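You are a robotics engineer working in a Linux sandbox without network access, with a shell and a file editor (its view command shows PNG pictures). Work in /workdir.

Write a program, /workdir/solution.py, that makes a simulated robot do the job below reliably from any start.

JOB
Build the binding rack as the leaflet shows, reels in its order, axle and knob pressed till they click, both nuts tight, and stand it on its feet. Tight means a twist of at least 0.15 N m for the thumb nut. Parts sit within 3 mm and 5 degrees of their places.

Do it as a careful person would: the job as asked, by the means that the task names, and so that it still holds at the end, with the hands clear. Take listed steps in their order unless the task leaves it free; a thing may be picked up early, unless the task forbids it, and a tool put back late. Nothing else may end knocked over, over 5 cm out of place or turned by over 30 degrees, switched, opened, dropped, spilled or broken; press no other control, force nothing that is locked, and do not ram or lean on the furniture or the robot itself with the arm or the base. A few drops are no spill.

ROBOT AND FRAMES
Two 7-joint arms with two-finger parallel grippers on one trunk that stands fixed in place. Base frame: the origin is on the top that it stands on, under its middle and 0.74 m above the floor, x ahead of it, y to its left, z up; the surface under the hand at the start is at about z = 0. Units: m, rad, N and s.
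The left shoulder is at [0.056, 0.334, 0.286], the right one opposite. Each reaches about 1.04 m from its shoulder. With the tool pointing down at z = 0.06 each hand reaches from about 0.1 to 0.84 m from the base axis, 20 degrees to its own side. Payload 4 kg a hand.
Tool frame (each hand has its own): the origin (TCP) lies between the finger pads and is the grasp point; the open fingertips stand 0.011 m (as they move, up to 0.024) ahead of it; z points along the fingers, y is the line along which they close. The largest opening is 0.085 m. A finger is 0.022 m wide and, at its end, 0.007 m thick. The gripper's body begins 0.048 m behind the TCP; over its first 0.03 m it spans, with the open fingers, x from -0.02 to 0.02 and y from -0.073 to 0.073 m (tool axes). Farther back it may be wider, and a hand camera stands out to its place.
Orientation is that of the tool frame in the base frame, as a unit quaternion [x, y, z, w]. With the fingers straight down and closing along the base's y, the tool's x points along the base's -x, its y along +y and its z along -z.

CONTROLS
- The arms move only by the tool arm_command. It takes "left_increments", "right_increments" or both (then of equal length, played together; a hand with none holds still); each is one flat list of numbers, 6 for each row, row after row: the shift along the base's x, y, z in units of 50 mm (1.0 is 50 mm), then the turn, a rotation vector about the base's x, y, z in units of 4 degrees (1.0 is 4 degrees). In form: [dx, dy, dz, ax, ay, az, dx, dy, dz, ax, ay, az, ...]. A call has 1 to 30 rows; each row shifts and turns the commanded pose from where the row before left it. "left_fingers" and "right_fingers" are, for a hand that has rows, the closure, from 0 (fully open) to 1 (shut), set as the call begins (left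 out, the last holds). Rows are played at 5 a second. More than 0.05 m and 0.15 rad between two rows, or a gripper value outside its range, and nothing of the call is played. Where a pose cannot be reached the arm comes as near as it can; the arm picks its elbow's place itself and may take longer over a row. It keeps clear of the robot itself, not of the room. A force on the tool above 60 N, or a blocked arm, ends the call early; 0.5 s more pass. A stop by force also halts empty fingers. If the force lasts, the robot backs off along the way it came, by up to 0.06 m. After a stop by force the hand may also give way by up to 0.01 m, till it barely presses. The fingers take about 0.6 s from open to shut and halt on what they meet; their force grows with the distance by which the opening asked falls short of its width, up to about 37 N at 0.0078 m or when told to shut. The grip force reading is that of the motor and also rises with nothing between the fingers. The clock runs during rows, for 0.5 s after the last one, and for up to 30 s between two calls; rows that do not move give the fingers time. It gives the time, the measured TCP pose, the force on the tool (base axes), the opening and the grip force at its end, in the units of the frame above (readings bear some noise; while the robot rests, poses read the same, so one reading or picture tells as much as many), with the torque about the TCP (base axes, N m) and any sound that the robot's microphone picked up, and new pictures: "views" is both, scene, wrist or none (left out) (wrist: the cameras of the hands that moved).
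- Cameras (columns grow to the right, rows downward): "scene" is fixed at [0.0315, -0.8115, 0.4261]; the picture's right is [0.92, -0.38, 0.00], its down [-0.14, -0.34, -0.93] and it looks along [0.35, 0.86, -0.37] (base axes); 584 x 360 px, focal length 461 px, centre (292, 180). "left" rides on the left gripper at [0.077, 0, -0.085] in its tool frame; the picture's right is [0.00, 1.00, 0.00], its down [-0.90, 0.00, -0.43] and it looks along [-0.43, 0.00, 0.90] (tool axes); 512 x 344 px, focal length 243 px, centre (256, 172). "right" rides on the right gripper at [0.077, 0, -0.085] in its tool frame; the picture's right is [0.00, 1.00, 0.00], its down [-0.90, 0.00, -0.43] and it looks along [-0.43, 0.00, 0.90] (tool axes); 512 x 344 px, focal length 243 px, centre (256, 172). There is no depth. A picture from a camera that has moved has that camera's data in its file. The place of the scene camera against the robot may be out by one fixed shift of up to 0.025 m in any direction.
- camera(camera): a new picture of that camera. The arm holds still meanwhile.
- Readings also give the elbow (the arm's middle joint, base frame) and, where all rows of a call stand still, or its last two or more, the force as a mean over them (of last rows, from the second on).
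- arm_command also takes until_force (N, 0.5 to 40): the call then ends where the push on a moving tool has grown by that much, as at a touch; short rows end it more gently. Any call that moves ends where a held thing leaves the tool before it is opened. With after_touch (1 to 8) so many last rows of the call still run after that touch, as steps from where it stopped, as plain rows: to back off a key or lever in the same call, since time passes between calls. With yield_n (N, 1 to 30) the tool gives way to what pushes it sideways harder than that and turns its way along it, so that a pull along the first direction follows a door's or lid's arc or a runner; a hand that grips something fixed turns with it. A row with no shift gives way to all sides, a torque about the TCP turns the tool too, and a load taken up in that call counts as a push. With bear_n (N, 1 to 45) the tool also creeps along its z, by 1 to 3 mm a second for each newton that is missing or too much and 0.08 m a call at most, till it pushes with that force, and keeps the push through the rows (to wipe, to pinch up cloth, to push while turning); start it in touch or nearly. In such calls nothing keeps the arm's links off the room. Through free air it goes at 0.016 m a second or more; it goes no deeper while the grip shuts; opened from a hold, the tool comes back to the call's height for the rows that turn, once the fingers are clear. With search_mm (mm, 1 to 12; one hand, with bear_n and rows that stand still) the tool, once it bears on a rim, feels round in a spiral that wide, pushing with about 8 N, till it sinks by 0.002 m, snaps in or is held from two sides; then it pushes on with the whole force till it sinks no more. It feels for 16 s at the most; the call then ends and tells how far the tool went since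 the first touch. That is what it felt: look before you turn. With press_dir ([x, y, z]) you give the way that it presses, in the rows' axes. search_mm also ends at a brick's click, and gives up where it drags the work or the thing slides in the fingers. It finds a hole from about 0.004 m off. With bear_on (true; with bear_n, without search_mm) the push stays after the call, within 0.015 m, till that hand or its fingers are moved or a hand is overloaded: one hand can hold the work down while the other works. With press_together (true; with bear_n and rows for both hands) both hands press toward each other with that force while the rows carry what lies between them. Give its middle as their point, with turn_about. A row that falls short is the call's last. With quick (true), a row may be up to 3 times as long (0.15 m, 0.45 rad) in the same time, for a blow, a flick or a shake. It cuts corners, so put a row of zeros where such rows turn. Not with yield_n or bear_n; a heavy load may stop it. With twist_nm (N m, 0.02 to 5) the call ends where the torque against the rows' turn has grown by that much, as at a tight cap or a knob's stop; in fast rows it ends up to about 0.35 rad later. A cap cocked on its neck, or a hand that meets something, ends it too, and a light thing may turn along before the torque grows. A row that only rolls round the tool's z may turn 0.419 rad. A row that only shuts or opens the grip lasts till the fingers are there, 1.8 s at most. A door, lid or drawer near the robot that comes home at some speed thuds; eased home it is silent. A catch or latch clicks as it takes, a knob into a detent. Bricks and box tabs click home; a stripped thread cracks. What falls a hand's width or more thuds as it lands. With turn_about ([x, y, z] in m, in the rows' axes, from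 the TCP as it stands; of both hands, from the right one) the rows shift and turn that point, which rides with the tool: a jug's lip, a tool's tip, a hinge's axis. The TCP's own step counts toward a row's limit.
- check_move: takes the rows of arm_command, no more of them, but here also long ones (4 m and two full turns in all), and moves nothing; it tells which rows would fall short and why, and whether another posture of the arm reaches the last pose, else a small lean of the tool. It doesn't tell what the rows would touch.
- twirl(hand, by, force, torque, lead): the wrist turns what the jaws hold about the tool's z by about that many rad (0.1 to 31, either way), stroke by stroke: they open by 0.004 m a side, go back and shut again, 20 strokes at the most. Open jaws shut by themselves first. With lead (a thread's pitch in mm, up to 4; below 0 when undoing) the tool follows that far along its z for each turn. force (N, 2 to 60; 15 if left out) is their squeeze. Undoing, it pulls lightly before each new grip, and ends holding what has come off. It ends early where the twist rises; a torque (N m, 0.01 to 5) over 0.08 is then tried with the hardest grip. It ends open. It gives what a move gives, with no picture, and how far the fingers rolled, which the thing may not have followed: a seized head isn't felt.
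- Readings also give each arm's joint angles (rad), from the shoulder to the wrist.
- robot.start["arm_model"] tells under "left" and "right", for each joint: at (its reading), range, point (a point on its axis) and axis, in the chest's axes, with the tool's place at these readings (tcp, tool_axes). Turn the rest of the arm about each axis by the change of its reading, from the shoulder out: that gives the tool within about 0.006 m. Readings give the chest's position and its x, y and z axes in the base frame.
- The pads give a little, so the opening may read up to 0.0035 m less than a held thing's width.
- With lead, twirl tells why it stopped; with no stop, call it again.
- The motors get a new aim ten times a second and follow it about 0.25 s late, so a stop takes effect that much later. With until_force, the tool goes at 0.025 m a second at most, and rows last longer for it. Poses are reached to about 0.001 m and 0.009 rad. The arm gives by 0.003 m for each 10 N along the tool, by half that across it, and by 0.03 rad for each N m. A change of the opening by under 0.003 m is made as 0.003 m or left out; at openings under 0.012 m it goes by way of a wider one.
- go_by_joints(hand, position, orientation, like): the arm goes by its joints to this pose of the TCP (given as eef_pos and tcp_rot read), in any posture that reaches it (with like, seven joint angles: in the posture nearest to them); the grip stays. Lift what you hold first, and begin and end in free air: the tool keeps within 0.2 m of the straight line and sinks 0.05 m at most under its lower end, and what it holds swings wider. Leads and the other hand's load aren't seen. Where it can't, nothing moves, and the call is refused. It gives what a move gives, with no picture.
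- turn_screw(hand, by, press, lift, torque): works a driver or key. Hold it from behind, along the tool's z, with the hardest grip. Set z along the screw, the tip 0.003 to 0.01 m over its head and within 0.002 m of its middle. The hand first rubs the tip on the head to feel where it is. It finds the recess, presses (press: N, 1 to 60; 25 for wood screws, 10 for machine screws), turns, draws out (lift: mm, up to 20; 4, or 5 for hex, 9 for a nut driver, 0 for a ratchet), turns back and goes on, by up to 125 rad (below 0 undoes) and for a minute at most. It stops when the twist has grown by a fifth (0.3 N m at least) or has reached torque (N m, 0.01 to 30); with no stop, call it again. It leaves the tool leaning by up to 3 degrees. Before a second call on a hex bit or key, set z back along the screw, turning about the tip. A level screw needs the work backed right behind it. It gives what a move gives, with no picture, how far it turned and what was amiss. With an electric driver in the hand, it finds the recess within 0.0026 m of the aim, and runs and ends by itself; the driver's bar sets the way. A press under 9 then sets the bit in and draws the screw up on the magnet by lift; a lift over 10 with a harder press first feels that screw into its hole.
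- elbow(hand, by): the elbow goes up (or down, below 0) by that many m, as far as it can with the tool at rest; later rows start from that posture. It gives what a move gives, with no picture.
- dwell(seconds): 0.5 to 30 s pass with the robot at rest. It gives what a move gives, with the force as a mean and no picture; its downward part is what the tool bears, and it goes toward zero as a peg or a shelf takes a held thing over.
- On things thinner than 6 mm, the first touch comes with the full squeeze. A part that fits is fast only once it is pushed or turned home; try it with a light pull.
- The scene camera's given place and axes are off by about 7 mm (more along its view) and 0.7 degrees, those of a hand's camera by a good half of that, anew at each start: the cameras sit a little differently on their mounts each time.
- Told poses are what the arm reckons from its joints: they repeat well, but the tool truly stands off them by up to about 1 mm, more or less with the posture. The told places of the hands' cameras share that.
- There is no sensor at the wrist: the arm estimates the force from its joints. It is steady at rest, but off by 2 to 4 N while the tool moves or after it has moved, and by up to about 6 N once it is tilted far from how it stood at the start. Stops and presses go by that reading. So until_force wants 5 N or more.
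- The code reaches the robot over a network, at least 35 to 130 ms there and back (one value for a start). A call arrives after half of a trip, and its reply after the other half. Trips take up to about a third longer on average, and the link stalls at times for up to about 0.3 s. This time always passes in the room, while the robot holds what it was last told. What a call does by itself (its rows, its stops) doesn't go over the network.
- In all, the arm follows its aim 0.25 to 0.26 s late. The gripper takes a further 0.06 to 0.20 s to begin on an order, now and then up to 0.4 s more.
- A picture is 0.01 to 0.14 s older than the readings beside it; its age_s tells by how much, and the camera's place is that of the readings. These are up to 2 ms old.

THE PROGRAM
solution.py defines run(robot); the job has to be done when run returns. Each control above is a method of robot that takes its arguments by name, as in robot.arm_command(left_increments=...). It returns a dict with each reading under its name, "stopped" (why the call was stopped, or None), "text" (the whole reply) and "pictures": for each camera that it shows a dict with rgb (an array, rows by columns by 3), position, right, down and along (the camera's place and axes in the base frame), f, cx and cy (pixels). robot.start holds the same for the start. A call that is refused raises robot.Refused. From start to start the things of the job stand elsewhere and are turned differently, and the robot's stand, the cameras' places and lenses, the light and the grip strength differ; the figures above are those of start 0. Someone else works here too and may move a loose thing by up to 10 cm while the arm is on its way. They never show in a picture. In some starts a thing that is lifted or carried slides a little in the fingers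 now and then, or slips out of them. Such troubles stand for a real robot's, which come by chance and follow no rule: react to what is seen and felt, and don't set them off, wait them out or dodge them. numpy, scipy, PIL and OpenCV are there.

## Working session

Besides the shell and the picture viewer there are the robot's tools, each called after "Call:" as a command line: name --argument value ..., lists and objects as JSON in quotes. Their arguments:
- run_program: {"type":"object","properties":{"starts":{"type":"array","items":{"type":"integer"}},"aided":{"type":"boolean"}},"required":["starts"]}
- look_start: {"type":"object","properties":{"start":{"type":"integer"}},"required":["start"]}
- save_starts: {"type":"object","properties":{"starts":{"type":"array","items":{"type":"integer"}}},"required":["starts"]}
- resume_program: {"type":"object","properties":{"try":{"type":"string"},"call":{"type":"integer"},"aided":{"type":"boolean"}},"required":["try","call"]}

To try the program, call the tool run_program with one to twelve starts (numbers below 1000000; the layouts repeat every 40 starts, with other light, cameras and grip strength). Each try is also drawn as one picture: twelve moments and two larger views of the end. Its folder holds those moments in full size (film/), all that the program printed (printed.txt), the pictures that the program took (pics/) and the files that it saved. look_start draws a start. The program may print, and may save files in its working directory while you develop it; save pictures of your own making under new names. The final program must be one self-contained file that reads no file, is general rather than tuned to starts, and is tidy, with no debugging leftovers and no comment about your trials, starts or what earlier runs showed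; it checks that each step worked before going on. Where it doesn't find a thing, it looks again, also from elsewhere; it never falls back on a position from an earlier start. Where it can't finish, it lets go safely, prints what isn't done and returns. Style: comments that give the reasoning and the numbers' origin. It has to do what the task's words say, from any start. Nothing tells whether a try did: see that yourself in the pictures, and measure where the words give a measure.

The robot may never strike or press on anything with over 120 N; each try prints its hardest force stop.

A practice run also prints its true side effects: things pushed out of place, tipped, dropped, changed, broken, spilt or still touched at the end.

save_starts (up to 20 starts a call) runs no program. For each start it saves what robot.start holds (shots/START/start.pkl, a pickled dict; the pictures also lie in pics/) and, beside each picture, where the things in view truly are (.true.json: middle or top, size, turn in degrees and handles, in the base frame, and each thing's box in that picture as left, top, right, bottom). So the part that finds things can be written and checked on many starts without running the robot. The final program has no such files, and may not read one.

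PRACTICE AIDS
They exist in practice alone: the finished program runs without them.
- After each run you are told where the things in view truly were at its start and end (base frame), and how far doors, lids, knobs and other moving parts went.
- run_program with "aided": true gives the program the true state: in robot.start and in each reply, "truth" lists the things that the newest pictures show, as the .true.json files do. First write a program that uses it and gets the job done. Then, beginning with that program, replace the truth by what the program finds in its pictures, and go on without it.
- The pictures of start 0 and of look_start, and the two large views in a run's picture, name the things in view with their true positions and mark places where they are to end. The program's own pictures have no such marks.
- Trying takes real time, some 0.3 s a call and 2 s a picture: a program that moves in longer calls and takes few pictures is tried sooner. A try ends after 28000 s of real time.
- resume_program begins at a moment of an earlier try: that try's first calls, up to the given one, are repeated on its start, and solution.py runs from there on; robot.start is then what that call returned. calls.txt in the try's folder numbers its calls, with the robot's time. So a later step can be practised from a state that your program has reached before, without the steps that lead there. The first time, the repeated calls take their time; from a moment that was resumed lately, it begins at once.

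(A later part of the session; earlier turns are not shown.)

Call:
run_program --starts '[129,130,131,132,134,137,138,139,140,141,142,143]' --aided true

```text
start 129: the program ran to its end; ended at 1519 s after 942 calls; force stops 0; side effects: none; picture: runs/035_start129/film.png
truly, at the start (base frame, m): rack frame middle [0.423, 0.102, 0.107], turned -91.0 degrees; spacer ring middle [0.428, -0.003, 0.005], turned 6.0 degrees; binding reel middle [0.236, 0.03, 0.015], turned 45.0 degrees; spacer ring middle [0.295, -0.081, 0.005], turned 148.0 degrees; binding reel middle [0.44, -0.267, 0.015], turned -110.0 degrees; binding reel middle [0.279, -0.281, 0.015], turned -102.0 degrees; binding reel middle [0.281, 0.173, 0.015], turned 34.0 degrees; spacer ring middle [0.341, -0.178, 0.005], turned 30.0 degrees; rail sleeve middle [0.446, 0.412, 0.06], turned -91.0 degrees; rail sleeve middle [0.445, 0.362, 0.06], turned -91.0 degrees; rail sleeve middle [0.445, 0.312, 0.06], turned -91.0 degrees; rail sleeve middle [0.444, 0.262, 0.06], turned -91.0 degrees; end cheek middle [0.638, 0.283, 0.007], turned -108.0 degrees; reel axle middle [0.446, 0.465, 0.11], turned -91.0 degrees; thumb nut middle [0.6, 0.441, 0.007], turned 177.0 degrees; axle knob middle [0.349, -0.324, 0.01], turned -19.0 degrees
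truly, at the end (base frame, m): rack frame middle [0.244, -0.069, 0.059], turned -44.0 degrees; spacer ring middle [0.303, -0.007, 0.091], turned 136.0 degrees; binding reel middle [0.289, -0.022, 0.091], turned 136.0 degrees; spacer ring middle [0.276, -0.036, 0.091], turned -44.0 degrees; binding reel middle [0.261, -0.051, 0.091], turned -44.0 degrees; spacer ring middle [0.191, -0.124, 0.091], turned -44.0 degrees; binding reel middle [0.233, -0.08, 0.091], turned -44.0 degrees; spacer ring middle [0.219, -0.095, 0.091], turned 136.0 degrees; binding reel middle [0.205, -0.109, 0.091], turned 136.0 degrees; spacer ring middle [0.247, -0.066, 0.091], turned -44.0 degrees; rail sleeve middle [0.255, -0.132, 0.018], turned -44.0 degrees; rail sleeve middle [0.181, -0.06, 0.018], turned -44.0 degrees; rail sleeve middle [0.316, -0.069, 0.019], turned 136.0 degrees; rail sleeve middle [0.241, 0.003, 0.018], turned 136.0 degrees; end cheek middle [0.183, -0.132, 0.059], turned -44.0 degrees; reel axle middle [0.243, -0.069, 0.092], turned -44.0 degrees
Mishap: the yellow reel is no longer where it was
Mishap: the spacer slipped out of the right hand
Mishap: the sleeve slipped out of the left hand
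The rack is built and stands on its feet.

start 130: the program ran to its end; ended at 1785 s after 1065 calls; force stops 0; side effects: none; picture: runs/035_start130/film.png
truly, at the start (base frame, m): rack frame middle [0.196, -0.11, 0.107], turned 123.0 degrees; spacer ring middle [0.244, -0.238, 0.005], turned -74.0 degrees; binding reel middle [0.219, -0.415, 0.015], turned 129.0 degrees; spacer ring middle [0.319, -0.134, 0.005], turned 122.0 degrees; binding reel middle [0.466, -0.562, 0.015], turned -142.0 degrees; spacer ring middle [0.317, -0.294, 0.005], turned 143.0 degrees; binding reel middle [0.336, -0.502, 0.015], turned -161.0 degrees; spacer ring middle [0.345, -0.186, 0.005], turned -134.0 degrees; binding reel middle [0.214, -0.526, 0.015], turned -170.0 degrees; spacer ring middle [0.398, -0.264, 0.005], turned 29.0 degrees; rail sleeve middle [0.427, 0.21, 0.06], turned -110.0 degrees; rail sleeve middle [0.411, 0.163, 0.06], turned -110.0 degrees; rail sleeve middle [0.394, 0.116, 0.06], turned -110.0 degrees; rail sleeve middle [0.377, 0.069, 0.06], turned -110.0 degrees; end cheek middle [0.084, 0.174, 0.007], turned -74.0 degrees; reel axle middle [0.445, 0.26, 0.11], turned -110.0 degrees
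truly, at the end (base frame, m): rack frame middle [0.204, -0.265, 0.059], turned 0.0 degrees; binding reel middle [0.204, -0.2, 0.091], turned -179.0 degrees; binding reel middle [0.204, -0.24, 0.091], turned 0.0 degrees; binding reel middle [0.204, -0.281, 0.091], turned -180.0 degrees; binding reel middle [0.204, -0.321, 0.091], turned 0.0 degrees; rail sleeve middle [0.256, -0.303, 0.018], turned -180.0 degrees; rail sleeve middle [0.152, -0.303, 0.018], turned -180.0 degrees; rail sleeve middle [0.256, -0.215, 0.019], turned -180.0 degrees; rail sleeve middle [0.151, -0.216, 0.018], turned -180.0 degrees; end cheek middle [0.204, -0.353, 0.059], turned 0.0 degrees; reel axle middle [0.204, -0.266, 0.092], turned -2.0 degrees; thumb nut middle [0.152, -0.367, 0.018], turned 0.0 degrees; thumb nut middle [0.256, -0.367, 0.018], turned 0.0 degrees; axle knob middle [0.204, -0.371, 0.092], turned -179.0 degrees
Mishap: the axle does not come to rest in its place
Mishap: the fingers did not close on the spacer
Mishap: the yellow reel does not come to rest in its place
Mishap: the yellow reel does not come to rest in its place
Mishap: the spacer slipped out of the right hand
Mishap: the purple reel slipped out of the right hand
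The rack is built and stands on its feet.

start 131: the program ran to its end; ended at 1388 s after 825 calls; force stops 0; side effects: none; picture: runs/035_start131/film.png
truly, at the start (base frame, m): rack frame middle [0.331, -0.037, 0.107], turned -64.0 degrees; spacer ring middle [0.209, 0.122, 0.005], turned 157.0 degrees; binding reel middle [0.165, -0.1, 0.015], turned -77.0 degrees; spacer ring middle [0.459, -0.026, 0.005], turned -63.0 degrees; binding reel middle [0.318, -0.365, 0.015], turned 113.0 degrees; spacer ring middle [0.32, -0.202, 0.005], turned 121.0 degrees; binding reel middle [0.245, -0.226, 0.015], turned 123.0 degrees; spacer ring middle [0.479, -0.298, 0.005], turned -170.0 degrees; binding reel middle [0.402, -0.224, 0.015], turned -9.0 degrees; spacer ring middle [0.176, -0.345, 0.005], turned 175.0 degrees; rail sleeve middle [0.538, 0.262, 0.06], turned -111.0 degrees; rail sleeve middle [0.52, 0.215, 0.06], turned -111.0 degrees; rail sleeve middle [0.502, 0.168, 0.06], turned -111.0 degrees; rail sleeve middle [0.483, 0.122, 0.06], turned -111.0 degrees; end cheek middle [0.329, 0.176, 0.007], turned -76.0 degrees; reel axle middle [0.557, 0.311, 0.11], turned -111.0 degrees
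truly, at the end (base frame, m): rack frame middle [0.204, -0.115, 0.059], turned -45.0 degrees; spacer ring middle [0.207, -0.112, 0.091], turned 135.0 degrees; binding reel middle [0.25, -0.069, 0.091], turned -45.0 degrees; spacer ring middle [0.15, -0.169, 0.091], turned -45.0 degrees; binding reel middle [0.221, -0.098, 0.091], turned 135.0 degrees; spacer ring middle [0.264, -0.055, 0.091], turned 135.0 degrees; binding reel middle [0.193, -0.126, 0.091], turned 135.0 degrees; spacer ring middle [0.178, -0.14, 0.091], turned -45.0 degrees; binding reel middle [0.165, -0.155, 0.091], turned -41.0 degrees; spacer ring middle [0.236, -0.083, 0.091], turned 135.0 degrees; rail sleeve middle [0.214, -0.178, 0.018], turned 135.0 degrees; rail sleeve middle [0.141, -0.105, 0.017], turned 133.0 degrees; rail sleeve middle [0.276, -0.117, 0.019], turned 135.0 degrees; rail sleeve middle [0.203, -0.043, 0.017], turned 135.0 degrees; end cheek middle [0.142, -0.177, 0.059], turned -45.0 degrees; reel axle middle [0.203, -0.116, 0.092], turned -44.0 degrees
Mishap: the purple reel is no longer where it was
The rack is built and stands on its feet.

start 132: the program ran to its end; ended at 1532 s after 923 calls; force stops 0; side effects: none; picture: runs/035_start132/film.png
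truly, at the start (base frame, m): rack frame middle [0.393, 0.178, 0.107], turned -89.0 degrees; spacer ring middle [0.358, -0.056, 0.005], turned 55.0 degrees; binding reel middle [0.473, -0.214, 0.015], turned 78.0 degrees; spacer ring middle [0.293, -0.156, 0.005], turned 77.0 degrees; binding reel middle [0.112, -0.018, 0.015], turned -43.0 degrees; spacer ring middle [0.224, 0.068, 0.005], turned -85.0 degrees; spacer ring middle [0.493, 0.145, 0.005], turned 76.0 degrees; binding reel middle [0.221, 0.162, 0.015], turned -71.0 degrees; spacer ring middle [0.343, -0.268, 0.005], turned 26.0 degrees; rail sleeve middle [0.463, 0.504, 0.06], turned -64.0 degrees; rail sleeve middle [0.485, 0.459, 0.06], turned -64.0 degrees; rail sleeve middle [0.507, 0.415, 0.06], turned -64.0 degrees; rail sleeve middle [0.529, 0.37, 0.06], turned -64.0 degrees; end cheek middle [0.203, 0.302, 0.007], turned -177.0 degrees; reel axle middle [0.44, 0.552, 0.11], turned -64.0 degrees; thumb nut middle [0.35, 0.365, 0.007], turned -42.0 degrees
truly, at the end (base frame, m): rack frame middle [0.246, -0.018, 0.059], turned -45.0 degrees; spacer ring middle [0.278, 0.014, 0.091], turned 135.0 degrees; binding reel middle [0.292, 0.028, 0.091], turned 135.0 degrees; spacer ring middle [0.249, -0.015, 0.091], turned 136.0 degrees; binding reel middle [0.263, -0.001, 0.091], turned -65.0 degrees; spacer ring middle [0.306, 0.043, 0.091], turned 136.0 degrees; binding reel middle [0.235, -0.03, 0.091], turned 136.0 degrees; spacer ring middle [0.193, -0.072, 0.091], turned -45.0 degrees; binding reel middle [0.207, -0.058, 0.091], turned 136.0 degrees; spacer ring middle [0.221, -0.044, 0.091], turned -45.0 degrees; rail sleeve middle [0.243, 0.054, 0.018], turned -45.0 degrees; rail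 sleeve middle [0.318, -0.019, 0.018], turned 136.0 degrees; rail sleeve middle [0.257, -0.081, 0.018], turned -45.0 degrees; rail sleeve middle [0.183, -0.008, 0.018], turned -45.0 degrees; end cheek middle [0.184, -0.081, 0.059], turned -45.0 degrees; reel axle middle [0.245, -0.019, 0.092], turned -45.0 degrees
Mishap: the red reel is no longer where it was
Mishap: the fingers did not close on the spacer
The rack is built and stands on its feet.

start 134: the program ran to its end; ended at 1382 s after 817 calls; force stops 0; side effects: none; picture: runs/035_start134/film.png
truly, at the start (base frame, m): rack frame middle [0.375, 0.231, 0.107], turned -5.0 degrees; spacer ring middle [0.341, -0.018, 0.005], turned 26.0 degrees; binding reel middle [0.324, -0.141, 0.015], turned -53.0 degrees; spacer ring middle [0.541, -0.241, 0.005], turned -53.0 degrees; binding reel middle [0.426, -0.291, 0.015], turned -92.0 degrees; spacer ring middle [0.231, 0.177, 0.005], turned 19.0 degrees; binding reel middle [0.348, 0.057, 0.015], turned -107.0 degrees; spacer ring middle [0.351, 0.133, 0.005], turned -75.0 degrees; binding reel middle [0.267, -0.305, 0.015], turned 63.0 degrees; spacer ring middle [0.475, -0.005, 0.005], turned 77.0 degrees; rail sleeve middle [0.393, 0.499, 0.06], turned -86.0 degrees; rail sleeve middle [0.396, 0.449, 0.06], turned -86.0 degrees; rail sleeve middle [0.4, 0.399, 0.06], turned -86.0 degrees; rail sleeve middle [0.403, 0.349, 0.06], turned -86.0 degrees; end cheek middle [0.167, 0.459, 0.007], turned -96.0 degrees; reel axle middle [0.389, 0.552, 0.11], turned -86.0 degrees
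truly, at the end (base frame, m): rack frame middle [0.242, 0.034, 0.059], turned -45.0 degrees; spacer ring middle [0.274, 0.066, 0.092], turned 135.0 degrees; binding reel middle [0.288, 0.08, 0.091], turned 135.0 degrees; spacer ring middle [0.189, -0.02, 0.092], turned -45.0 degrees; binding reel middle [0.259, 0.051, 0.091], turned 135.0 degrees; spacer ring middle [0.302, 0.094, 0.091], turned 135.0 degrees; binding reel middle [0.231, 0.023, 0.092], turned -45.0 degrees; spacer ring middle [0.217, 0.008, 0.092], turned -45.0 degrees; binding reel middle [0.203, -0.006, 0.091], turned 135.0 degrees; spacer ring middle [0.245, 0.037, 0.092], turned 135.0 degrees; rail sleeve middle [0.24, 0.106, 0.019], turned -45.0 degrees; rail sleeve middle [0.314, 0.033, 0.018], turned 135.0 degrees; rail sleeve middle [0.179, 0.044, 0.018], turned -45.0 degrees; rail sleeve middle [0.253, -0.029, 0.018], turned -45.0 degrees; end cheek middle [0.18, -0.028, 0.059], turned -45.0 degrees; reel axle middle [0.242, 0.033, 0.092], turned -45.0 degrees
The rack is built and stands on its feet.

start 137: the program ran to its end; ended at 1377 s after 842 calls; force stops 0; side effects: none; picture: runs/035_start137/film.png
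truly, at the start (base frame, m): rack frame middle [0.376, -0.141, 0.107], turned -22.0 degrees; spacer ring middle [0.415, -0.28, 0.005], turned 93.0 degrees; binding reel middle [0.209, -0.377, 0.015], turned 108.0 degrees; spacer ring middle [0.295, -0.558, 0.005], turned -96.0 degrees; binding reel middle [0.301, -0.282, 0.015], turned 116.0 degrees; spacer ring middle [0.191, -0.283, 0.005], turned 170.0 degrees; binding reel middle [0.382, -0.5, 0.015], turned 50.0 degrees; spacer ring middle [0.295, -0.36, 0.005], turned -173.0 degrees; binding reel middle [0.153, -0.205, 0.015], turned -169.0 degrees; spacer ring middle [0.427, -0.402, 0.005], turned 122.0 degrees; rail sleeve middle [0.463, 0.162, 0.06], turned -78.0 degrees; rail sleeve middle [0.474, 0.113, 0.06], turned -78.0 degrees; rail sleeve middle [0.484, 0.064, 0.06], turned -78.0 degrees; rail sleeve middle [0.495, 0.015, 0.06], turned -78.0 degrees; end cheek middle [0.066, 0.183, 0.007], turned 107.0 degrees; reel axle middle [0.452, 0.214, 0.11], turned -78.0 degrees
truly, at the end (base frame, m): rack frame middle [0.248, 0.015, 0.059], turned -135.0 degrees; binding reel middle [0.294, -0.032, 0.092], turned 45.0 degrees; spacer ring middle [0.308, -0.046, 0.092], turned -135.0 degrees; binding reel middle [0.265, -0.003, 0.092], turned -137.0 degrees; spacer ring middle [0.223, 0.04, 0.092], turned -135.0 degrees; binding reel middle [0.237, 0.026, 0.092], turned 45.0 degrees; spacer ring middle [0.251, 0.012, 0.092], turned -135.0 degrees; binding reel middle [0.209, 0.054, 0.092], turned 45.0 degrees; spacer ring middle [0.194, 0.068, 0.092], turned 45.0 degrees; rail sleeve middle [0.185, 0.004, 0.018], turned -135.0 degrees; rail sleeve middle [0.258, 0.078, 0.018], turned -135.0 degrees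; rail sleeve middle [0.246, -0.058, 0.018], turned -135.0 degrees; rail sleeve middle [0.32, 0.016, 0.018], turned 45.0 degrees; end cheek middle [0.186, 0.077, 0.059], turned -135.0 degrees; reel axle middle [0.247, 0.015, 0.092], turned -140.0 degrees; thumb nut middle [0.139, 0.05, 0.019], turned -135.0 degrees
Mishap: the nut slipped out of the left hand
The rack is built and stands on its feet.

start 138: the program ran to its end; ended at 1359 s after 844 calls; force stops 0; side effects: none; picture: runs/035_start138/film.png
truly, at the start (base frame, m): rack frame middle [0.221, 0.046, 0.107], turned 8.0 degrees; spacer ring middle [0.226, 0.157, 0.005], turned -60.0 degrees; binding reel middle [0.296, -0.267, 0.015], turned 162.0 degrees; spacer ring middle [0.368, 0.052, 0.005], turned -2.0 degrees; binding reel middle [0.149, -0.209, 0.015], turned -58.0 degrees; spacer ring middle [0.407, -0.267, 0.005], turned -136.0 degrees; binding reel middle [0.369, -0.088, 0.015], turned 76.0 degrees; spacer ring middle [0.224, -0.059, 0.005], turned 87.0 degrees; binding reel middle [0.488, -0.34, 0.015], turned 63.0 degrees; spacer ring middle [0.233, -0.166, 0.005], turned 99.0 degrees; rail sleeve middle [0.46, 0.42, 0.06], turned -103.0 degrees; rail sleeve middle [0.449, 0.372, 0.06], turned -103.0 degrees; rail sleeve middle [0.438, 0.323, 0.06], turned -103.0 degrees; rail sleeve middle [0.426, 0.274, 0.06], turned -103.0 degrees; end cheek middle [0.244, 0.299, 0.007], turned -171.0 degrees; reel axle middle [0.472, 0.472, 0.11], turned -103.0 degrees
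truly, at the end (base frame, m): rack frame middle [0.397, -0.067, 0.059], turned 45.0 degrees; binding reel middle [0.351, -0.021, 0.091], turned -135.0 degrees; binding reel middle [0.38, -0.05, 0.091], turned 45.0 degrees; spacer ring middle [0.451, -0.12, 0.092], turned 45.0 degrees; binding reel middle [0.409, -0.078, 0.092], turned 45.0 degrees; binding reel middle [0.437, -0.106, 0.092], turned -135.0 degrees; rail sleeve middle [0.387, -0.13, 0.018], turned -135.0 degrees; rail sleeve middle [0.461, -0.056, 0.018], turned -135.0 degrees; rail sleeve middle [0.399, 0.005, 0.018], turned 45.0 degrees; rail sleeve middle [0.325, -0.069, 0.018], turned -135.0 degrees; end cheek middle [0.46, -0.129, 0.059], turned 45.0 degrees; reel axle middle [0.398, -0.067, 0.092], turned -135.0 degrees; thumb nut middle [0.506, -0.101, 0.019], turned -135.0 degrees; thumb nut middle [0.433, -0.175, 0.019], turned 45.0 degrees; axle knob middle [0.472, -0.141, 0.092], turned 45.0 degrees; thread box middle [0.21, -0.61, 0.015], turned -2.0 degrees
The rack is built and stands on its feet.

start 139: the program ran to its end; ended at 1390 s after 855 calls; force stops 0; side effects: none; picture: runs/035_start139/film.png
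truly, at the start (base frame, m): rack frame middle [0.361, 0.115, 0.107], turned -100.0 degrees; spacer ring middle [0.487, 0.167, 0.005], turned 114.0 degrees; binding reel middle [0.337, -0.291, 0.015], turned 88.0 degrees; spacer ring middle [0.28, -0.209, 0.005], turned -43.0 degrees; binding reel middle [0.494, -0.322, 0.015], turned 65.0 degrees; spacer ring middle [0.271, -0.089, 0.005], turned -37.0 degrees; spacer ring middle [0.183, -0.112, 0.005], turned 101.0 degrees; binding reel middle [0.373, -0.023, 0.015], turned 28.0 degrees; spacer ring middle [0.45, -0.206, 0.005], turned 70.0 degrees; rail sleeve middle [0.478, 0.414, 0.06], turned -89.0 degrees; rail sleeve middle [0.48, 0.364, 0.06], turned -89.0 degrees; rail sleeve middle [0.481, 0.314, 0.06], turned -89.0 degrees; rail sleeve middle [0.482, 0.264, 0.06], turned -89.0 degrees; end cheek middle [0.169, 0.055, 0.007], turned 4.0 degrees; reel axle middle [0.477, 0.467, 0.11], turned -89.0 degrees; axle knob middle [0.482, -0.07, 0.01], turned 26.0 degrees
truly, at the end (base frame, m): rack frame middle [0.242, -0.069, 0.059], turned -44.0 degrees; spacer ring middle [0.189, -0.124, 0.091], turned 136.0 degrees; binding reel middle [0.287, -0.022, 0.092], turned 136.0 degrees; spacer ring middle [0.301, -0.008, 0.092], turned -44.0 degrees; binding reel middle [0.259, -0.052, 0.092], turned 136.0 degrees; spacer ring middle [0.273, -0.036, 0.092], turned -44.0 degrees; binding reel middle [0.231, -0.081, 0.091], turned -44.0 degrees; spacer ring middle [0.217, -0.095, 0.091], turned 136.0 degrees; binding reel middle [0.203, -0.109, 0.091], turned 136.0 degrees; spacer ring middle [0.245, -0.066, 0.092], turned 136.0 degrees; rail sleeve middle [0.314, -0.069, 0.018], turned -44.0 degrees;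 rail sleeve middle [0.253, -0.132, 0.018], turned -44.0 degrees; rail sleeve middle [0.179, -0.06, 0.018], turned -44.0 degrees; rail sleeve middle [0.239, 0.004, 0.019], turned 136.0 degrees; end cheek middle [0.181, -0.132, 0.059], turned -44.0 degrees; reel axle middle [0.242, -0.07, 0.092], turned -44.0 degrees
Mishap: the yellow reel is no longer where it was
The rack is built and stands on its feet.

start 140: the program ran to its end; ended at 1428 s after 877 calls; force stops 0; side effects: none; picture: runs/035_start140/film.png
truly, at the start (base frame, m): rack frame middle [0.39, 0.018, 0.107], turned 122.0 degrees; spacer ring middle [0.328, -0.154, 0.005], turned -69.0 degrees; binding reel middle [0.263, -0.341, 0.015], turned 163.0 degrees; spacer ring middle [0.45, -0.137, 0.005], turned -24.0 degrees; binding reel middle [0.344, -0.278, 0.015], turned -177.0 degrees; spacer ring middle [0.27, -0.05, 0.005], turned 167.0 degrees; binding reel middle [0.475, -0.416, 0.015], turned 48.0 degrees; spacer ring middle [0.167, -0.075, 0.005], turned 163.0 degrees; binding reel middle [0.221, 0.026, 0.015], turned -32.0 degrees; spacer ring middle [0.358, -0.38, 0.005], turned 97.0 degrees; rail sleeve middle [0.525, 0.325, 0.06], turned -97.0 degrees; rail sleeve middle [0.519, 0.275, 0.06], turned -97.0 degrees; rail sleeve middle [0.513, 0.226, 0.06], turned -97.0 degrees; rail sleeve middle [0.506, 0.176, 0.06], turned -97.0 degrees; end cheek middle [0.266, 0.245, 0.007], turned 123.0 degrees; reel axle middle [0.532, 0.378, 0.11], turned -97.0 degrees
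truly, at the end (base frame, m): rack frame middle [0.204, -0.12, 0.059], turned -45.0 degrees; spacer ring middle [0.207, -0.117, 0.091], turned 135.0 degrees; binding reel middle [0.25, -0.074, 0.091], turned -45.0 degrees; spacer ring middle [0.236, -0.088, 0.091], turned 135.0 degrees; binding reel middle [0.221, -0.103, 0.091], turned -45.0 degrees; spacer ring middle [0.264, -0.059, 0.091], turned -45.0 degrees; binding reel middle [0.193, -0.131, 0.091], turned -45.0 degrees; spacer ring middle [0.179, -0.146, 0.091], turned -45.0 degrees; binding reel middle [0.165, -0.16, 0.091], turned -44.0 degrees; spacer ring middle [0.151, -0.174, 0.091], turned -45.0 degrees; rail sleeve middle [0.202, -0.048, 0.019], turned -45.0 degrees; rail sleeve middle [0.277, -0.122, 0.018], turned 135.0 degrees; rail sleeve middle [0.141, -0.11, 0.018], turned 135.0 degrees; rail sleeve middle [0.215, -0.184, 0.018], turned 135.0 degrees; end cheek middle [0.142, -0.183, 0.059], turned -45.0 degrees; reel axle middle [0.203, -0.121, 0.092], turned -63.0 degrees
Mishap: the spacer is no longer where it was
Mishap: the cheek slipped out of the left hand
Mishap: the nut slipped out of the left hand
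The rack is built and stands on its feet.

start 141: the program ran to its end; ended at 1635 s after 983 calls; force stops 0; side effects: none; picture: runs/035_start141/film.png
truly, at the start (base frame, m): rack frame middle [0.341, 0.157, 0.107], turned -139.0 degrees; spacer ring middle [0.462, -0.23, 0.005], turned -171.0 degrees; binding reel middle [0.313, -0.034, 0.015], turned -93.0 degrees; spacer ring middle [0.187, -0.161, 0.005], turned -37.0 degrees; binding reel middle [0.124, 0.067, 0.015], turned 175.0 degrees; spacer ring middle [0.454, -0.099, 0.005], turned -52.0 degrees; binding reel middle [0.382, -0.13, 0.015], turned -76.0 degrees; spacer ring middle [0.467, 0.219, 0.005], turned -7.0 degrees; binding reel middle [0.336, -0.281, 0.015], turned 88.0 degrees; spacer ring middle [0.482, -0.162, 0.005], turned 148.0 degrees; rail sleeve middle [0.436, 0.448, 0.06], turned -85.0 degrees; rail sleeve middle [0.44, 0.398, 0.06], turned -85.0 degrees; rail sleeve middle [0.444, 0.348, 0.06], turned -85.0 degrees; rail sleeve middle [0.448, 0.298, 0.06], turned -85.0 degrees; end cheek middle [0.181, 0.478, 0.007], turned 179.0 degrees; reel axle middle [0.431, 0.5, 0.11], turned -85.0 degrees
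truly, at the end (base frame, m): rack frame middle [0.2, -0.067, 0.059], turned -46.0 degrees; spacer ring middle [0.146, -0.12, 0.091], turned -46.0 degrees; binding reel middle [0.247, -0.021, 0.091], turned -45.0 degrees; spacer ring middle [0.203, -0.064, 0.091], turned 134.0 degrees; binding reel middle [0.217, -0.05, 0.091], turned -45.0 degrees; spacer ring middle [0.232, -0.036, 0.091], turned 134.0 degrees; binding reel middle [0.189, -0.078, 0.091], turned -45.0 degrees; spacer ring middle [0.261, -0.007, 0.091], turned 134.0 degrees; binding reel middle [0.16, -0.106, 0.091], turned 135.0 degrees; spacer ring middle [0.175, -0.092, 0.091], turned -46.0 degrees; rail sleeve middle [0.199, 0.005, 0.018], turned -45.0 degrees; rail sleeve middle [0.272, -0.069, 0.017], turned 134.0 degrees; rail sleeve middle [0.21, -0.131, 0.018], turned -45.0 degrees; rail sleeve middle [0.137, -0.056, 0.018], turned -45.0 degrees; end cheek middle [0.138, -0.129, 0.059], turned -46.0 degrees; reel axle middle [0.2, -0.068, 0.092], turned -46.0 degrees
Mishap: the teal reel slipped out of the left hand
Mishap: the purple reel is no longer where it was
Mishap: the purple reel slipped out of the right hand
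Mishap: the nut slipped out of the left hand
The rack is built and stands on its feet.

start 142: the program ran to its end; ended at 1631 s after 990 calls; force stops 0; side effects: none; picture: runs/035_start142/film.png
truly, at the start (base frame, m): rack frame middle [0.249, 0.266, 0.107], turned -36.0 degrees; spacer ring middle [0.425, -0.104, 0.005], turned 49.0 degrees; binding reel middle [0.445, -0.444, 0.015], turned -39.0 degrees; spacer ring middle [0.3, -0.096, 0.005], turned 67.0 degrees; binding reel middle [0.197, -0.378, 0.015], turned -9.0 degrees; spacer ring middle [0.257, -0.251, 0.005], turned -172.0 degrees; binding reel middle [0.027, -0.207, 0.015], turned -87.0 degrees; spacer ring middle [0.386, 0.101, 0.005], turned -61.0 degrees; binding reel middle [0.109, -0.045, 0.015], turned 179.0 degrees; spacer ring middle [0.303, -0.428, 0.005], turned 56.0 degrees; rail sleeve middle [0.425, 0.332, 0.06], turned -77.0 degrees; rail sleeve middle [0.436, 0.284, 0.06], turned -77.0 degrees; rail sleeve middle [0.447, 0.235, 0.06], turned -77.0 degrees; rail sleeve middle [0.458, 0.186, 0.06], turned -77.0 degrees; end cheek middle [0.253, 0.062, 0.007], turned -157.0 degrees; reel axle middle [0.413, 0.384, 0.11], turned -77.0 degrees
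truly, at the end (base frame, m): rack frame middle [0.205, -0.064, 0.059], turned -45.0 degrees; spacer ring middle [0.209, -0.06, 0.091], turned 134.0 degrees; binding reel middle [0.251, -0.018, 0.091], turned 135.0 degrees; spacer ring middle [0.237, -0.032, 0.091], turned -46.0 degrees; binding reel middle [0.223, -0.046, 0.091], turned -45.0 degrees; spacer ring middle [0.18, -0.089, 0.091], turned 135.0 degrees; binding reel middle [0.194, -0.075, 0.091], turned 133.0 degrees; spacer ring middle [0.266, -0.004, 0.091], turned -46.0 degrees; binding reel middle [0.165, -0.103, 0.091], turned 135.0 degrees; spacer ring middle [0.151, -0.117, 0.091], turned -45.0 degrees; rail sleeve middle [0.142, -0.053, 0.018], turned 134.0 degrees; rail sleeve middle [0.215, -0.127, 0.019], turned -45.0 degrees; rail sleeve middle [0.278, -0.066, 0.018], turned -45.0 degrees; rail sleeve middle [0.204, 0.009, 0.018], turned -45.0 degrees; end cheek middle [0.142, -0.125, 0.059], turned -45.0 degrees; reel axle middle [0.204, -0.064, 0.092], turned 134.0 degrees
Mishap: the spacer slipped out of the right hand
Mishap: the sleeve slipped out of the left hand
The rack is built and stands on its feet.

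start 143: the program ran to its end; ended at 1618 s after 953 calls; force stops 0; side effects: none; picture: runs/035_start143/film.png
truly, at the start (base frame, m): rack frame middle [0.339, 0.122, 0.107], turned -96.0 degrees; spacer ring middle [0.467, 0.129, 0.005], turned -55.0 degrees; binding reel middle [0.311, -0.063, 0.015], turned 142.0 degrees; spacer ring middle [0.441, 0.064, 0.005], turned 65.0 degrees; binding reel middle [0.341, -0.161, 0.015], turned -8.0 degrees; spacer ring middle [0.237, 0.076, 0.005], turned 163.0 degrees; binding reel middle [0.144, 0.046, 0.015], turned -178.0 degrees; spacer ring middle [0.369, 0.008, 0.005], turned 168.0 degrees; binding reel middle [0.124, -0.215, 0.015], turned -61.0 degrees; spacer ring middle [0.483, -0.222, 0.005], turned -73.0 degrees; rail sleeve middle [0.545, 0.456, 0.06], turned -93.0 degrees; rail sleeve middle [0.542, 0.406, 0.06], turned -93.0 degrees; rail sleeve middle [0.54, 0.356, 0.06], turned -93.0 degrees; rail sleeve middle [0.537, 0.306, 0.06], turned -93.0 degrees; end cheek middle [0.354, 0.293, 0.007], turned 176.0 degrees; reel axle middle [0.548, 0.509, 0.11], turned -93.0 degrees
truly, at the end (base frame, m): rack frame middle [0.203, -0.065, 0.059], turned -46.0 degrees; spacer ring middle [0.176, -0.09, 0.091], turned -46.0 degrees; binding reel middle [0.249, -0.02, 0.091], turned 134.0 degrees; spacer ring middle [0.264, -0.006, 0.091], turned -46.0 degrees; binding reel middle [0.22, -0.048, 0.091], turned -46.0 degrees; spacer ring middle [0.148, -0.118, 0.091], turned 133.0 degrees; binding reel middle [0.191, -0.076, 0.091], turned -46.0 degrees; spacer ring middle [0.235, -0.034, 0.091], turned -38.0 degrees; binding reel middle [0.162, -0.104, 0.091], turned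 -46.0 degrees; spacer ring middle [0.205, -0.062, 0.091], turned -46.0 degrees; rail sleeve middle [0.212, -0.128, 0.018], turned 134.0 degrees; rail sleeve middle [0.202, 0.007, 0.018], turned -46.0 degrees; rail sleeve middle [0.275, -0.068, 0.018], turned 134.0 degrees; rail sleeve middle [0.14, -0.054, 0.018], turned -46.0 degrees; end cheek middle [0.139, -0.126, 0.059], turned -46.0 degrees; reel axle middle [0.202, -0.066, 0.092], turned -46.0 degrees
Mishap: the spacer is no longer where it was
Mishap: the sleeve slipped out of the left hand
The rack is built and stands on its feet.
```

```bash
cd /workdir && cat > chk.sh <<'E'
for d in runs/$1_*; do echo "$d $(tail -1 $d/dev.txt) $(grep -o "heard: [a-z ,]*" $d/dev.txt | sort | uniq -c | tr -s ' \n' ' ') $(grep 'wrench -> True' $d/dev.txt | awk '{print $5}' | tr '\n' ' ')"; done
E
sh chk.sh 035; cat > ctx.sh <<'E'
# ctx.sh RUN pattern before after
grep -v "^## ckpt" runs/$1/dev.txt | sed 's/stopped in row.*//' | awk '/==|PRINT|measure|find|OFF|sight|->|until|fingers|heard/' | grep -B$3 -A$4 "PRINT.*$2" | cut -c1-${5:-270}
E
sh ctx.sh 035_start130 "axle does not" 9 9; echo; sh ctx.sh 035_start130 "did not close" 6 5; echo;  sh ctx.sh 035_start132 "did not close" 6 5
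```

```text
runs/035_start129 real 3183 s, cpu 56 s  2 heard: snap 1 heard: thud  6.14 6.18 
runs/035_start130 real 3394 s, cpu 75 s  2 heard: snap 2 heard: thud  6.15 6.15 
runs/035_start131 real 3012 s, cpu 49 s  2 heard: snap  6.27 6.27 
runs/035_start132 real 3252 s, cpu 123 s  2 heard: snap  5.92 5.98 
runs/035_start134 real 2818 s, cpu 57 s  2 heard: snap  6.24 6.24 
runs/035_start137 real 2891 s, cpu 53 s  2 heard: snap 1 heard: thud  6.24 6.18 
runs/035_start138 real 3542 s, cpu 53 s  2 heard: snap  6.21 6.24 
runs/035_start139 real 3001 s, cpu 50 s  2 heard: snap  6.15 6.24 
runs/035_start140 real 3074 s, cpu 60 s  2 heard: snap  6.11 6.11 
runs/035_start141 real 3264 s, cpu 71 s  2 heard: snap 2 heard: thud  6.18 6.11 
runs/035_start142 real 3213 s, cpu 71 s  2 heard: snap 2 heard: thud  6.21 6.17 
runs/035_start143 real 3364 s, cpu 72 s  2 heard: snap 1 heard: thud  6.18 6.24 
    measure_hold v[67] axle None 36/0.89 36/0.89 36/0.89 36/0.89 36/0.86 36/0.89 36/0.89 35/0.49 35/0.51 35/0.43 35/0.49 35/0.49 36/0.89 36/0.86 36/0.86 moved [ 0.3  0.1 -0. ] turn [ 0.1 -0.2  0. ] est-true [-3.  -0.3 17.4] tilt 1
    measure v67 frame True 81/0.91 81/0.91 81/0.91 moved [ 0.2 -0.  -0. ] turn [-0.  0. -0.] est-true [-0.8 -0.3  0.5] tilt 0 dyaw -0.3
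  69 t162 r179 arm_c l 5 {'until_force': 7.0} [ 0.1678 -0.1017  0.2094] F [-1.3  0.2  1.2] w 0.0099  ["
  70 t164 r180 arm_c l 10 {'until_force': 7.0} [ 0.1673 -0.1016  0.2094] F [-1.2  0.2  0.5] w 0.0099  ["
  72 t166 r183 arm_c l 11 {'until_force': 7.0} [ 0.1673 -0.1017  0.2094] F [-1.4  0.2  0.4] w 0.0099  ["
  74 t169 r186 arm_c l 11 {'until_force': 7.0} [ 0.1677 -0.1014  0.2093] F [-0.6  0.3  0.2] w 0.0099  ["
  76 t171 r189 arm_c l 11 {'until_force': 7.0} [ 0.168  -0.1018  0.2091] F [-1.5  0.1  0.8] w 0.0099  ["
  78 t174 r191 arm_c l 11 {'until_force': 7.0} [ 0.1671 -0.1017  0.2092] F [-1.4 -0.1  0.3] w 0.0099  ["
  80 t176 r194 arm_c l 11 {'until_force': 7.0} [ 0.1676 -0.1014  0.2089] F [-0.5  0.4  0. ] w 0.0099  ["
PRINT Mishap: the axle does not come to rest in its place
== bring left axle frame [ 0.1672 -0.1011  0.002 ] [0. 0. 1.]
    OFF v85 reel axle [0.168, -0.101, 0.142] tilt 1 nearest axle [-3. -0. 16.] held 
    OFF v88 reel axle [0.168, -0.101, 0.142] tilt 1 nearest axle [-3. -0. 16.] held 
    measure_hold v[85, 88] axle None 71/0.49 71/0.42 71/0.44 71/0.49 71/0.61 70/0.89 70/0.71 70/0.89 70/0.89 70/0.87 70/0.86 70/0.86 71/0.52 71/0.59 70/0.93 moved [  2.1   0.2 -15.6] turn [ 0.1 -1.3  0. ] est-true [-0.5 -0.1  0.9] tilt 1
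    measure v85 frame True 81/0.91 81/0.93 81/0.93 moved [-0.1 -0.  -0. ] turn [0. 0. 0.] est-true [-0.9 -0.3  0.5] tilt 0 dyaw -0.3
    measure_hold v[92, 95] axle None 70/0.81 70/0.81 70/0.81 70/0.80 70/0.80 70/0.80 70/0.67 70/0.80 70/0.80 73/0.56 70/0.64 70/0.63 70/0.80 70/0.80 70/0.80 moved [-0.3 -0.4 -0.4] turn [-0.2  0.2  0. ] est-true [-0.2 -0.5  1. ] tilt 1
    measure v92 frame True 100/0.93 100/0.95 100/0.94 moved [-0.2 -0.2 -0. ] turn [-0.  0. -0.] est-true [-1.1 -0.5  0.5] tilt 0 dyaw -0.3
  98 t198 r217 arm_c l 5 {'until_force': 7.0} [ 0.1661 -0.1022  0.2132] F [-0.9 -0.2 -0.2] w 0.0099  
  101 t202 r221 arm_c l 8 {'until_force': 7.0} [ 0.1677 -0.1019  0.198 ] F [-1.1 -0.1  0. ] w 0.0099  ["

  114 t224 r241 arm_c r 1 {'right_fingers': 0.56} [ 0.2367 -0.5072  0.4498] F [-2.4  0.7 -1.4] w 0.0369  
== take spacer [ 0.2438 -0.2389 -0.    ] right lean 38 side -30 cost 0.18
    measure v117 spacer True 25/1.00 25/1.00 25/1.00 moved [0.3 0.5 0. ] turn [-0. -0. -0.] est-true [ 0.1 -0.4 -0. ] tilt 0
    measure v120 spacer True 25/1.00 25/1.00 25/1.00 moved [-0.8  0.   0. ] turn [-0. -0. -0.] est-true [-0.7 -0.4 -0. ] tilt 0
  122 t233 r248 arm_c r 6 {'until_force': 10.0} [ 0.2506 -0.2425  0.0278] F [-3.8 -0.5  1.1] w 0.0369  
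  125 t236 r250 arm_c r 1 {'right_fingers': 1.0} [ 0.2506 -0.2425  0.0277] F [-3.9 -0.4  1.2] w 0.0  
PRINT Mishap: the fingers did not close on the spacer
  126 t238 r251 arm_c r 1 {'right_fingers': 0.56} [ 0.2506 -0.2425  0.0277] F [-3.9 -0.5  1.2] w 0.0369  
== find spacer [ 0.2433 -0.2384 -0.    ] 1
  129 t243 r254 arm_c r 1 {'right_fingers': 0.0} [ 0.2775 -0.2588  0.1578] F [-3.6  0.9  1.1] w 0.0851  
    OFF v132 spacer ring [0.275, -0.306, 0.005] tilt 0 nearest spacer [42. 11. -0.]  lost
    OFF v135 spacer ring [0.275, -0.306, 0.005] tilt 0 nearest spacer [42. 11. -0.]  lost

  314 t555 r561 arm_c l 1 {'left_fingers': 0.64} [0.485  0.2374 0.2809] F [1.4 0.4 1.2] w 0.0313  
== take spacer [ 0.4936  0.1441 -0.    ] left lean -50 side 67 cost 2.46
    measure v318 spacer True 25/1.00 25/1.00 25/1.00 moved [-0.6 -0.5  0. ] turn [-0.  0.  0.] est-true [-0.1 -1.4 -0. ] tilt 0
    measure v321 spacer True 25/0.80 25/0.84 25/0.84 moved [0.5 0.2 0. ] turn [-0. -0.  0.] est-true [ 0.5 -1.3 -0. ] tilt 0
  323 t567 r568 arm_c l 5 {'until_force': 10.0} [0.4861 0.126  0.0259] F [-0.4  1.   0.5] w 0.0313  
  326 t570 r570 arm_c l 1 {'left_fingers': 1.0} [0.4865 0.127  0.0266] F [-1.1  0.8  0.7] w 0.0  
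PRINT Mishap: the fingers did not close on the spacer
  327 t572 r571 arm_c l 1 {'left_fingers': 0.64} [0.4865 0.127  0.0266] F [-1.1  0.8  0.7] w 0.0309  
== find spacer [ 0.4935  0.1437 -0.    ] 2
  330 t577 r573 arm_c l 1 {'left_fingers': 0.0} [0.4711 0.0921 0.155 ] F [-0.4  0.7  0.3] w 0.0853  
    OFF v334 spacer ring [0.507, 0.183, 0.005] tilt 0 nearest spacer [-14. -39.  -0.]  lost
    OFF v337 spacer ring [0.507, 0.183, 0.005] tilt 0 nearest spacer [-14. -39.  -0.]  lost
```

```bash
cd /workdir && sh ctx.sh 035_start130 "yellow reel does not" 13 6
```

```text
== take yellow reel [ 0.4664 -0.5624 -0.    ] right lean 38 side 105 cost 0.37
    measure v231 yellow reel True 40/0.80 40/0.93 40/0.93 moved [-0.5 -0.5 -0. ] turn [0. 0. 0.] est-true [-0.  -0.9 -0. ] tilt 0
    measure v234 yellow reel True 40/1.00 40/1.00 40/1.00 moved [-0.   1.1 -0. ] turn [0. 0. 0.] est-true [-0.1  0.3 -0. ] tilt 0
  236 t419 r399 arm_c r 5 {'until_force': 10.0} [ 0.4645 -0.5565  0.0281] F [-5.   1.5  1.8] w 0.0707  
  239 t422 r401 arm_c r 1 {'right_fingers': 1.0} [ 0.4646 -0.556   0.0274] F [-5.1 -0.2  1.6] w 0.0555  
== bring right yellow reel frame [ 0.167  -0.1002  0.067 ] [0. 0. 1.]
    OFF v245 binding reel [0.148, -0.029, 0.25] tilt 0 nearest yellow reel [-1.  1. 18.] held 
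    measure_hold v[245] yellow reel None 33/0.36 33/0.36 33/0.42 33/0.42 33/0.42 33/0.33 33/0.30 33/0.45 33/0.45 33/0.12 33/0.58 33/0.64 33/0.45 33/0.45 33/0.52 moved [-0. -0. -0.] turn [0. 0. 0.] est-true [-1.   0.9 18. ] tilt 0
    measure v245 frame True 135/0.89 135/0.89 135/0.89 moved [-0.3  0.1 -0. ] turn [ 0.   0.  -0.3] est-true [-1.4  0.9  0.5] tilt 0 dyaw -0.3
  247 t437 r416 arm_c r 5 {'until_force': 7.0} [ 0.1655 -0.0945  0.2476] F [-4.2 -0.9  0.1] w 0.0547  
  250 t445 r427 arm_c r 30 {'until_force': 7.0} [ 0.1648 -0.0945  0.1117] F [-3.   0.8  1.6] w 0.0547  ["
== feel_in SHORT yellow reel [ 0.1663 -0.1002  0.0843] False
    feel_in -> False [ 0.167  -0.1008  0.0843] cpu 0
PRINT Mishap: the yellow reel does not come to rest in its place
== bring right yellow reel frame [ 0.1666 -0.0999  0.067 ] [0. 0. 1.]
    OFF v279 binding reel [0.147, -0.028, 0.251] tilt 0 nearest yellow reel [-0.  0. 17.] held 
    measure_hold v[279] yellow reel None 33/0.55 33/0.52 33/0.55 33/0.52 33/0.45 33/0.45 33/0.42 33/0.48 33/0.48 33/0.18 33/0.61 33/0.42 33/0.48 33/0.48 33/0.52 moved [0. 0. 0.] turn [0. 0. 0.] est-true [-0.5  0.4 17.3] tilt 0
    measure v279 frame True 135/0.87 135/0.87 135/0.87 moved [-1.1  3.9 -0. ] turn [ 0.   0.  -1.3] est-true [-0.5  0.8  0.5] tilt 0 dyaw 0.4
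  281 t500 r560 arm_c r 5 {'until_force': 7.0} [ 0.1643 -0.0899  0.2476] F [-3.5 -1.1  1.8] w 0.0547  
  284 t509 r572 arm_c r 30 {'until_force': 7.0} [ 0.1641 -0.0895  0.1117] F [-4.9  0.1  1.8] w 0.0547  ["
== feel_in SHORT yellow reel [ 0.1653 -0.0953  0.0843] False
    feel_in -> False [ 0.1663 -0.0958  0.0844] cpu 0
PRINT Mishap: the yellow reel does not come to rest in its place
== put_down right yellow reel
== bring right yellow reel None [0.24  0.1   0.004] [0. 0. 1.]
    OFF v315 binding reel [0.168, 0.118, 0.039] tilt 0 nearest yellow reel [-1.  0. 18.] held 
    measure_hold v[315] yellow reel None 33/0.33 33/0.33 33/0.00 33/0.30 33/0.30 33/0.39 33/0.30 33/0.24 33/0.27 33/0.24 33/0.52 33/0.48 33/0.27 33/0.27 33/0.42 moved [0. 0. 0.] turn [0. 0. 0.] est-true [-0.7  0.3 17.6] tilt 0
  317 t567 r707 arm_c r 5 {'until_force': 7.0} [0.2346 0.1025 0.0449] F [-3.  -0.7  1.2] w 0.0547  ["
  318 t568 r709 arm_c r 12 {'until_force': 7.0} [0.2347 0.1027 0.0449] F [-3.  -0.6  1.4] w 0.0547  ["
```

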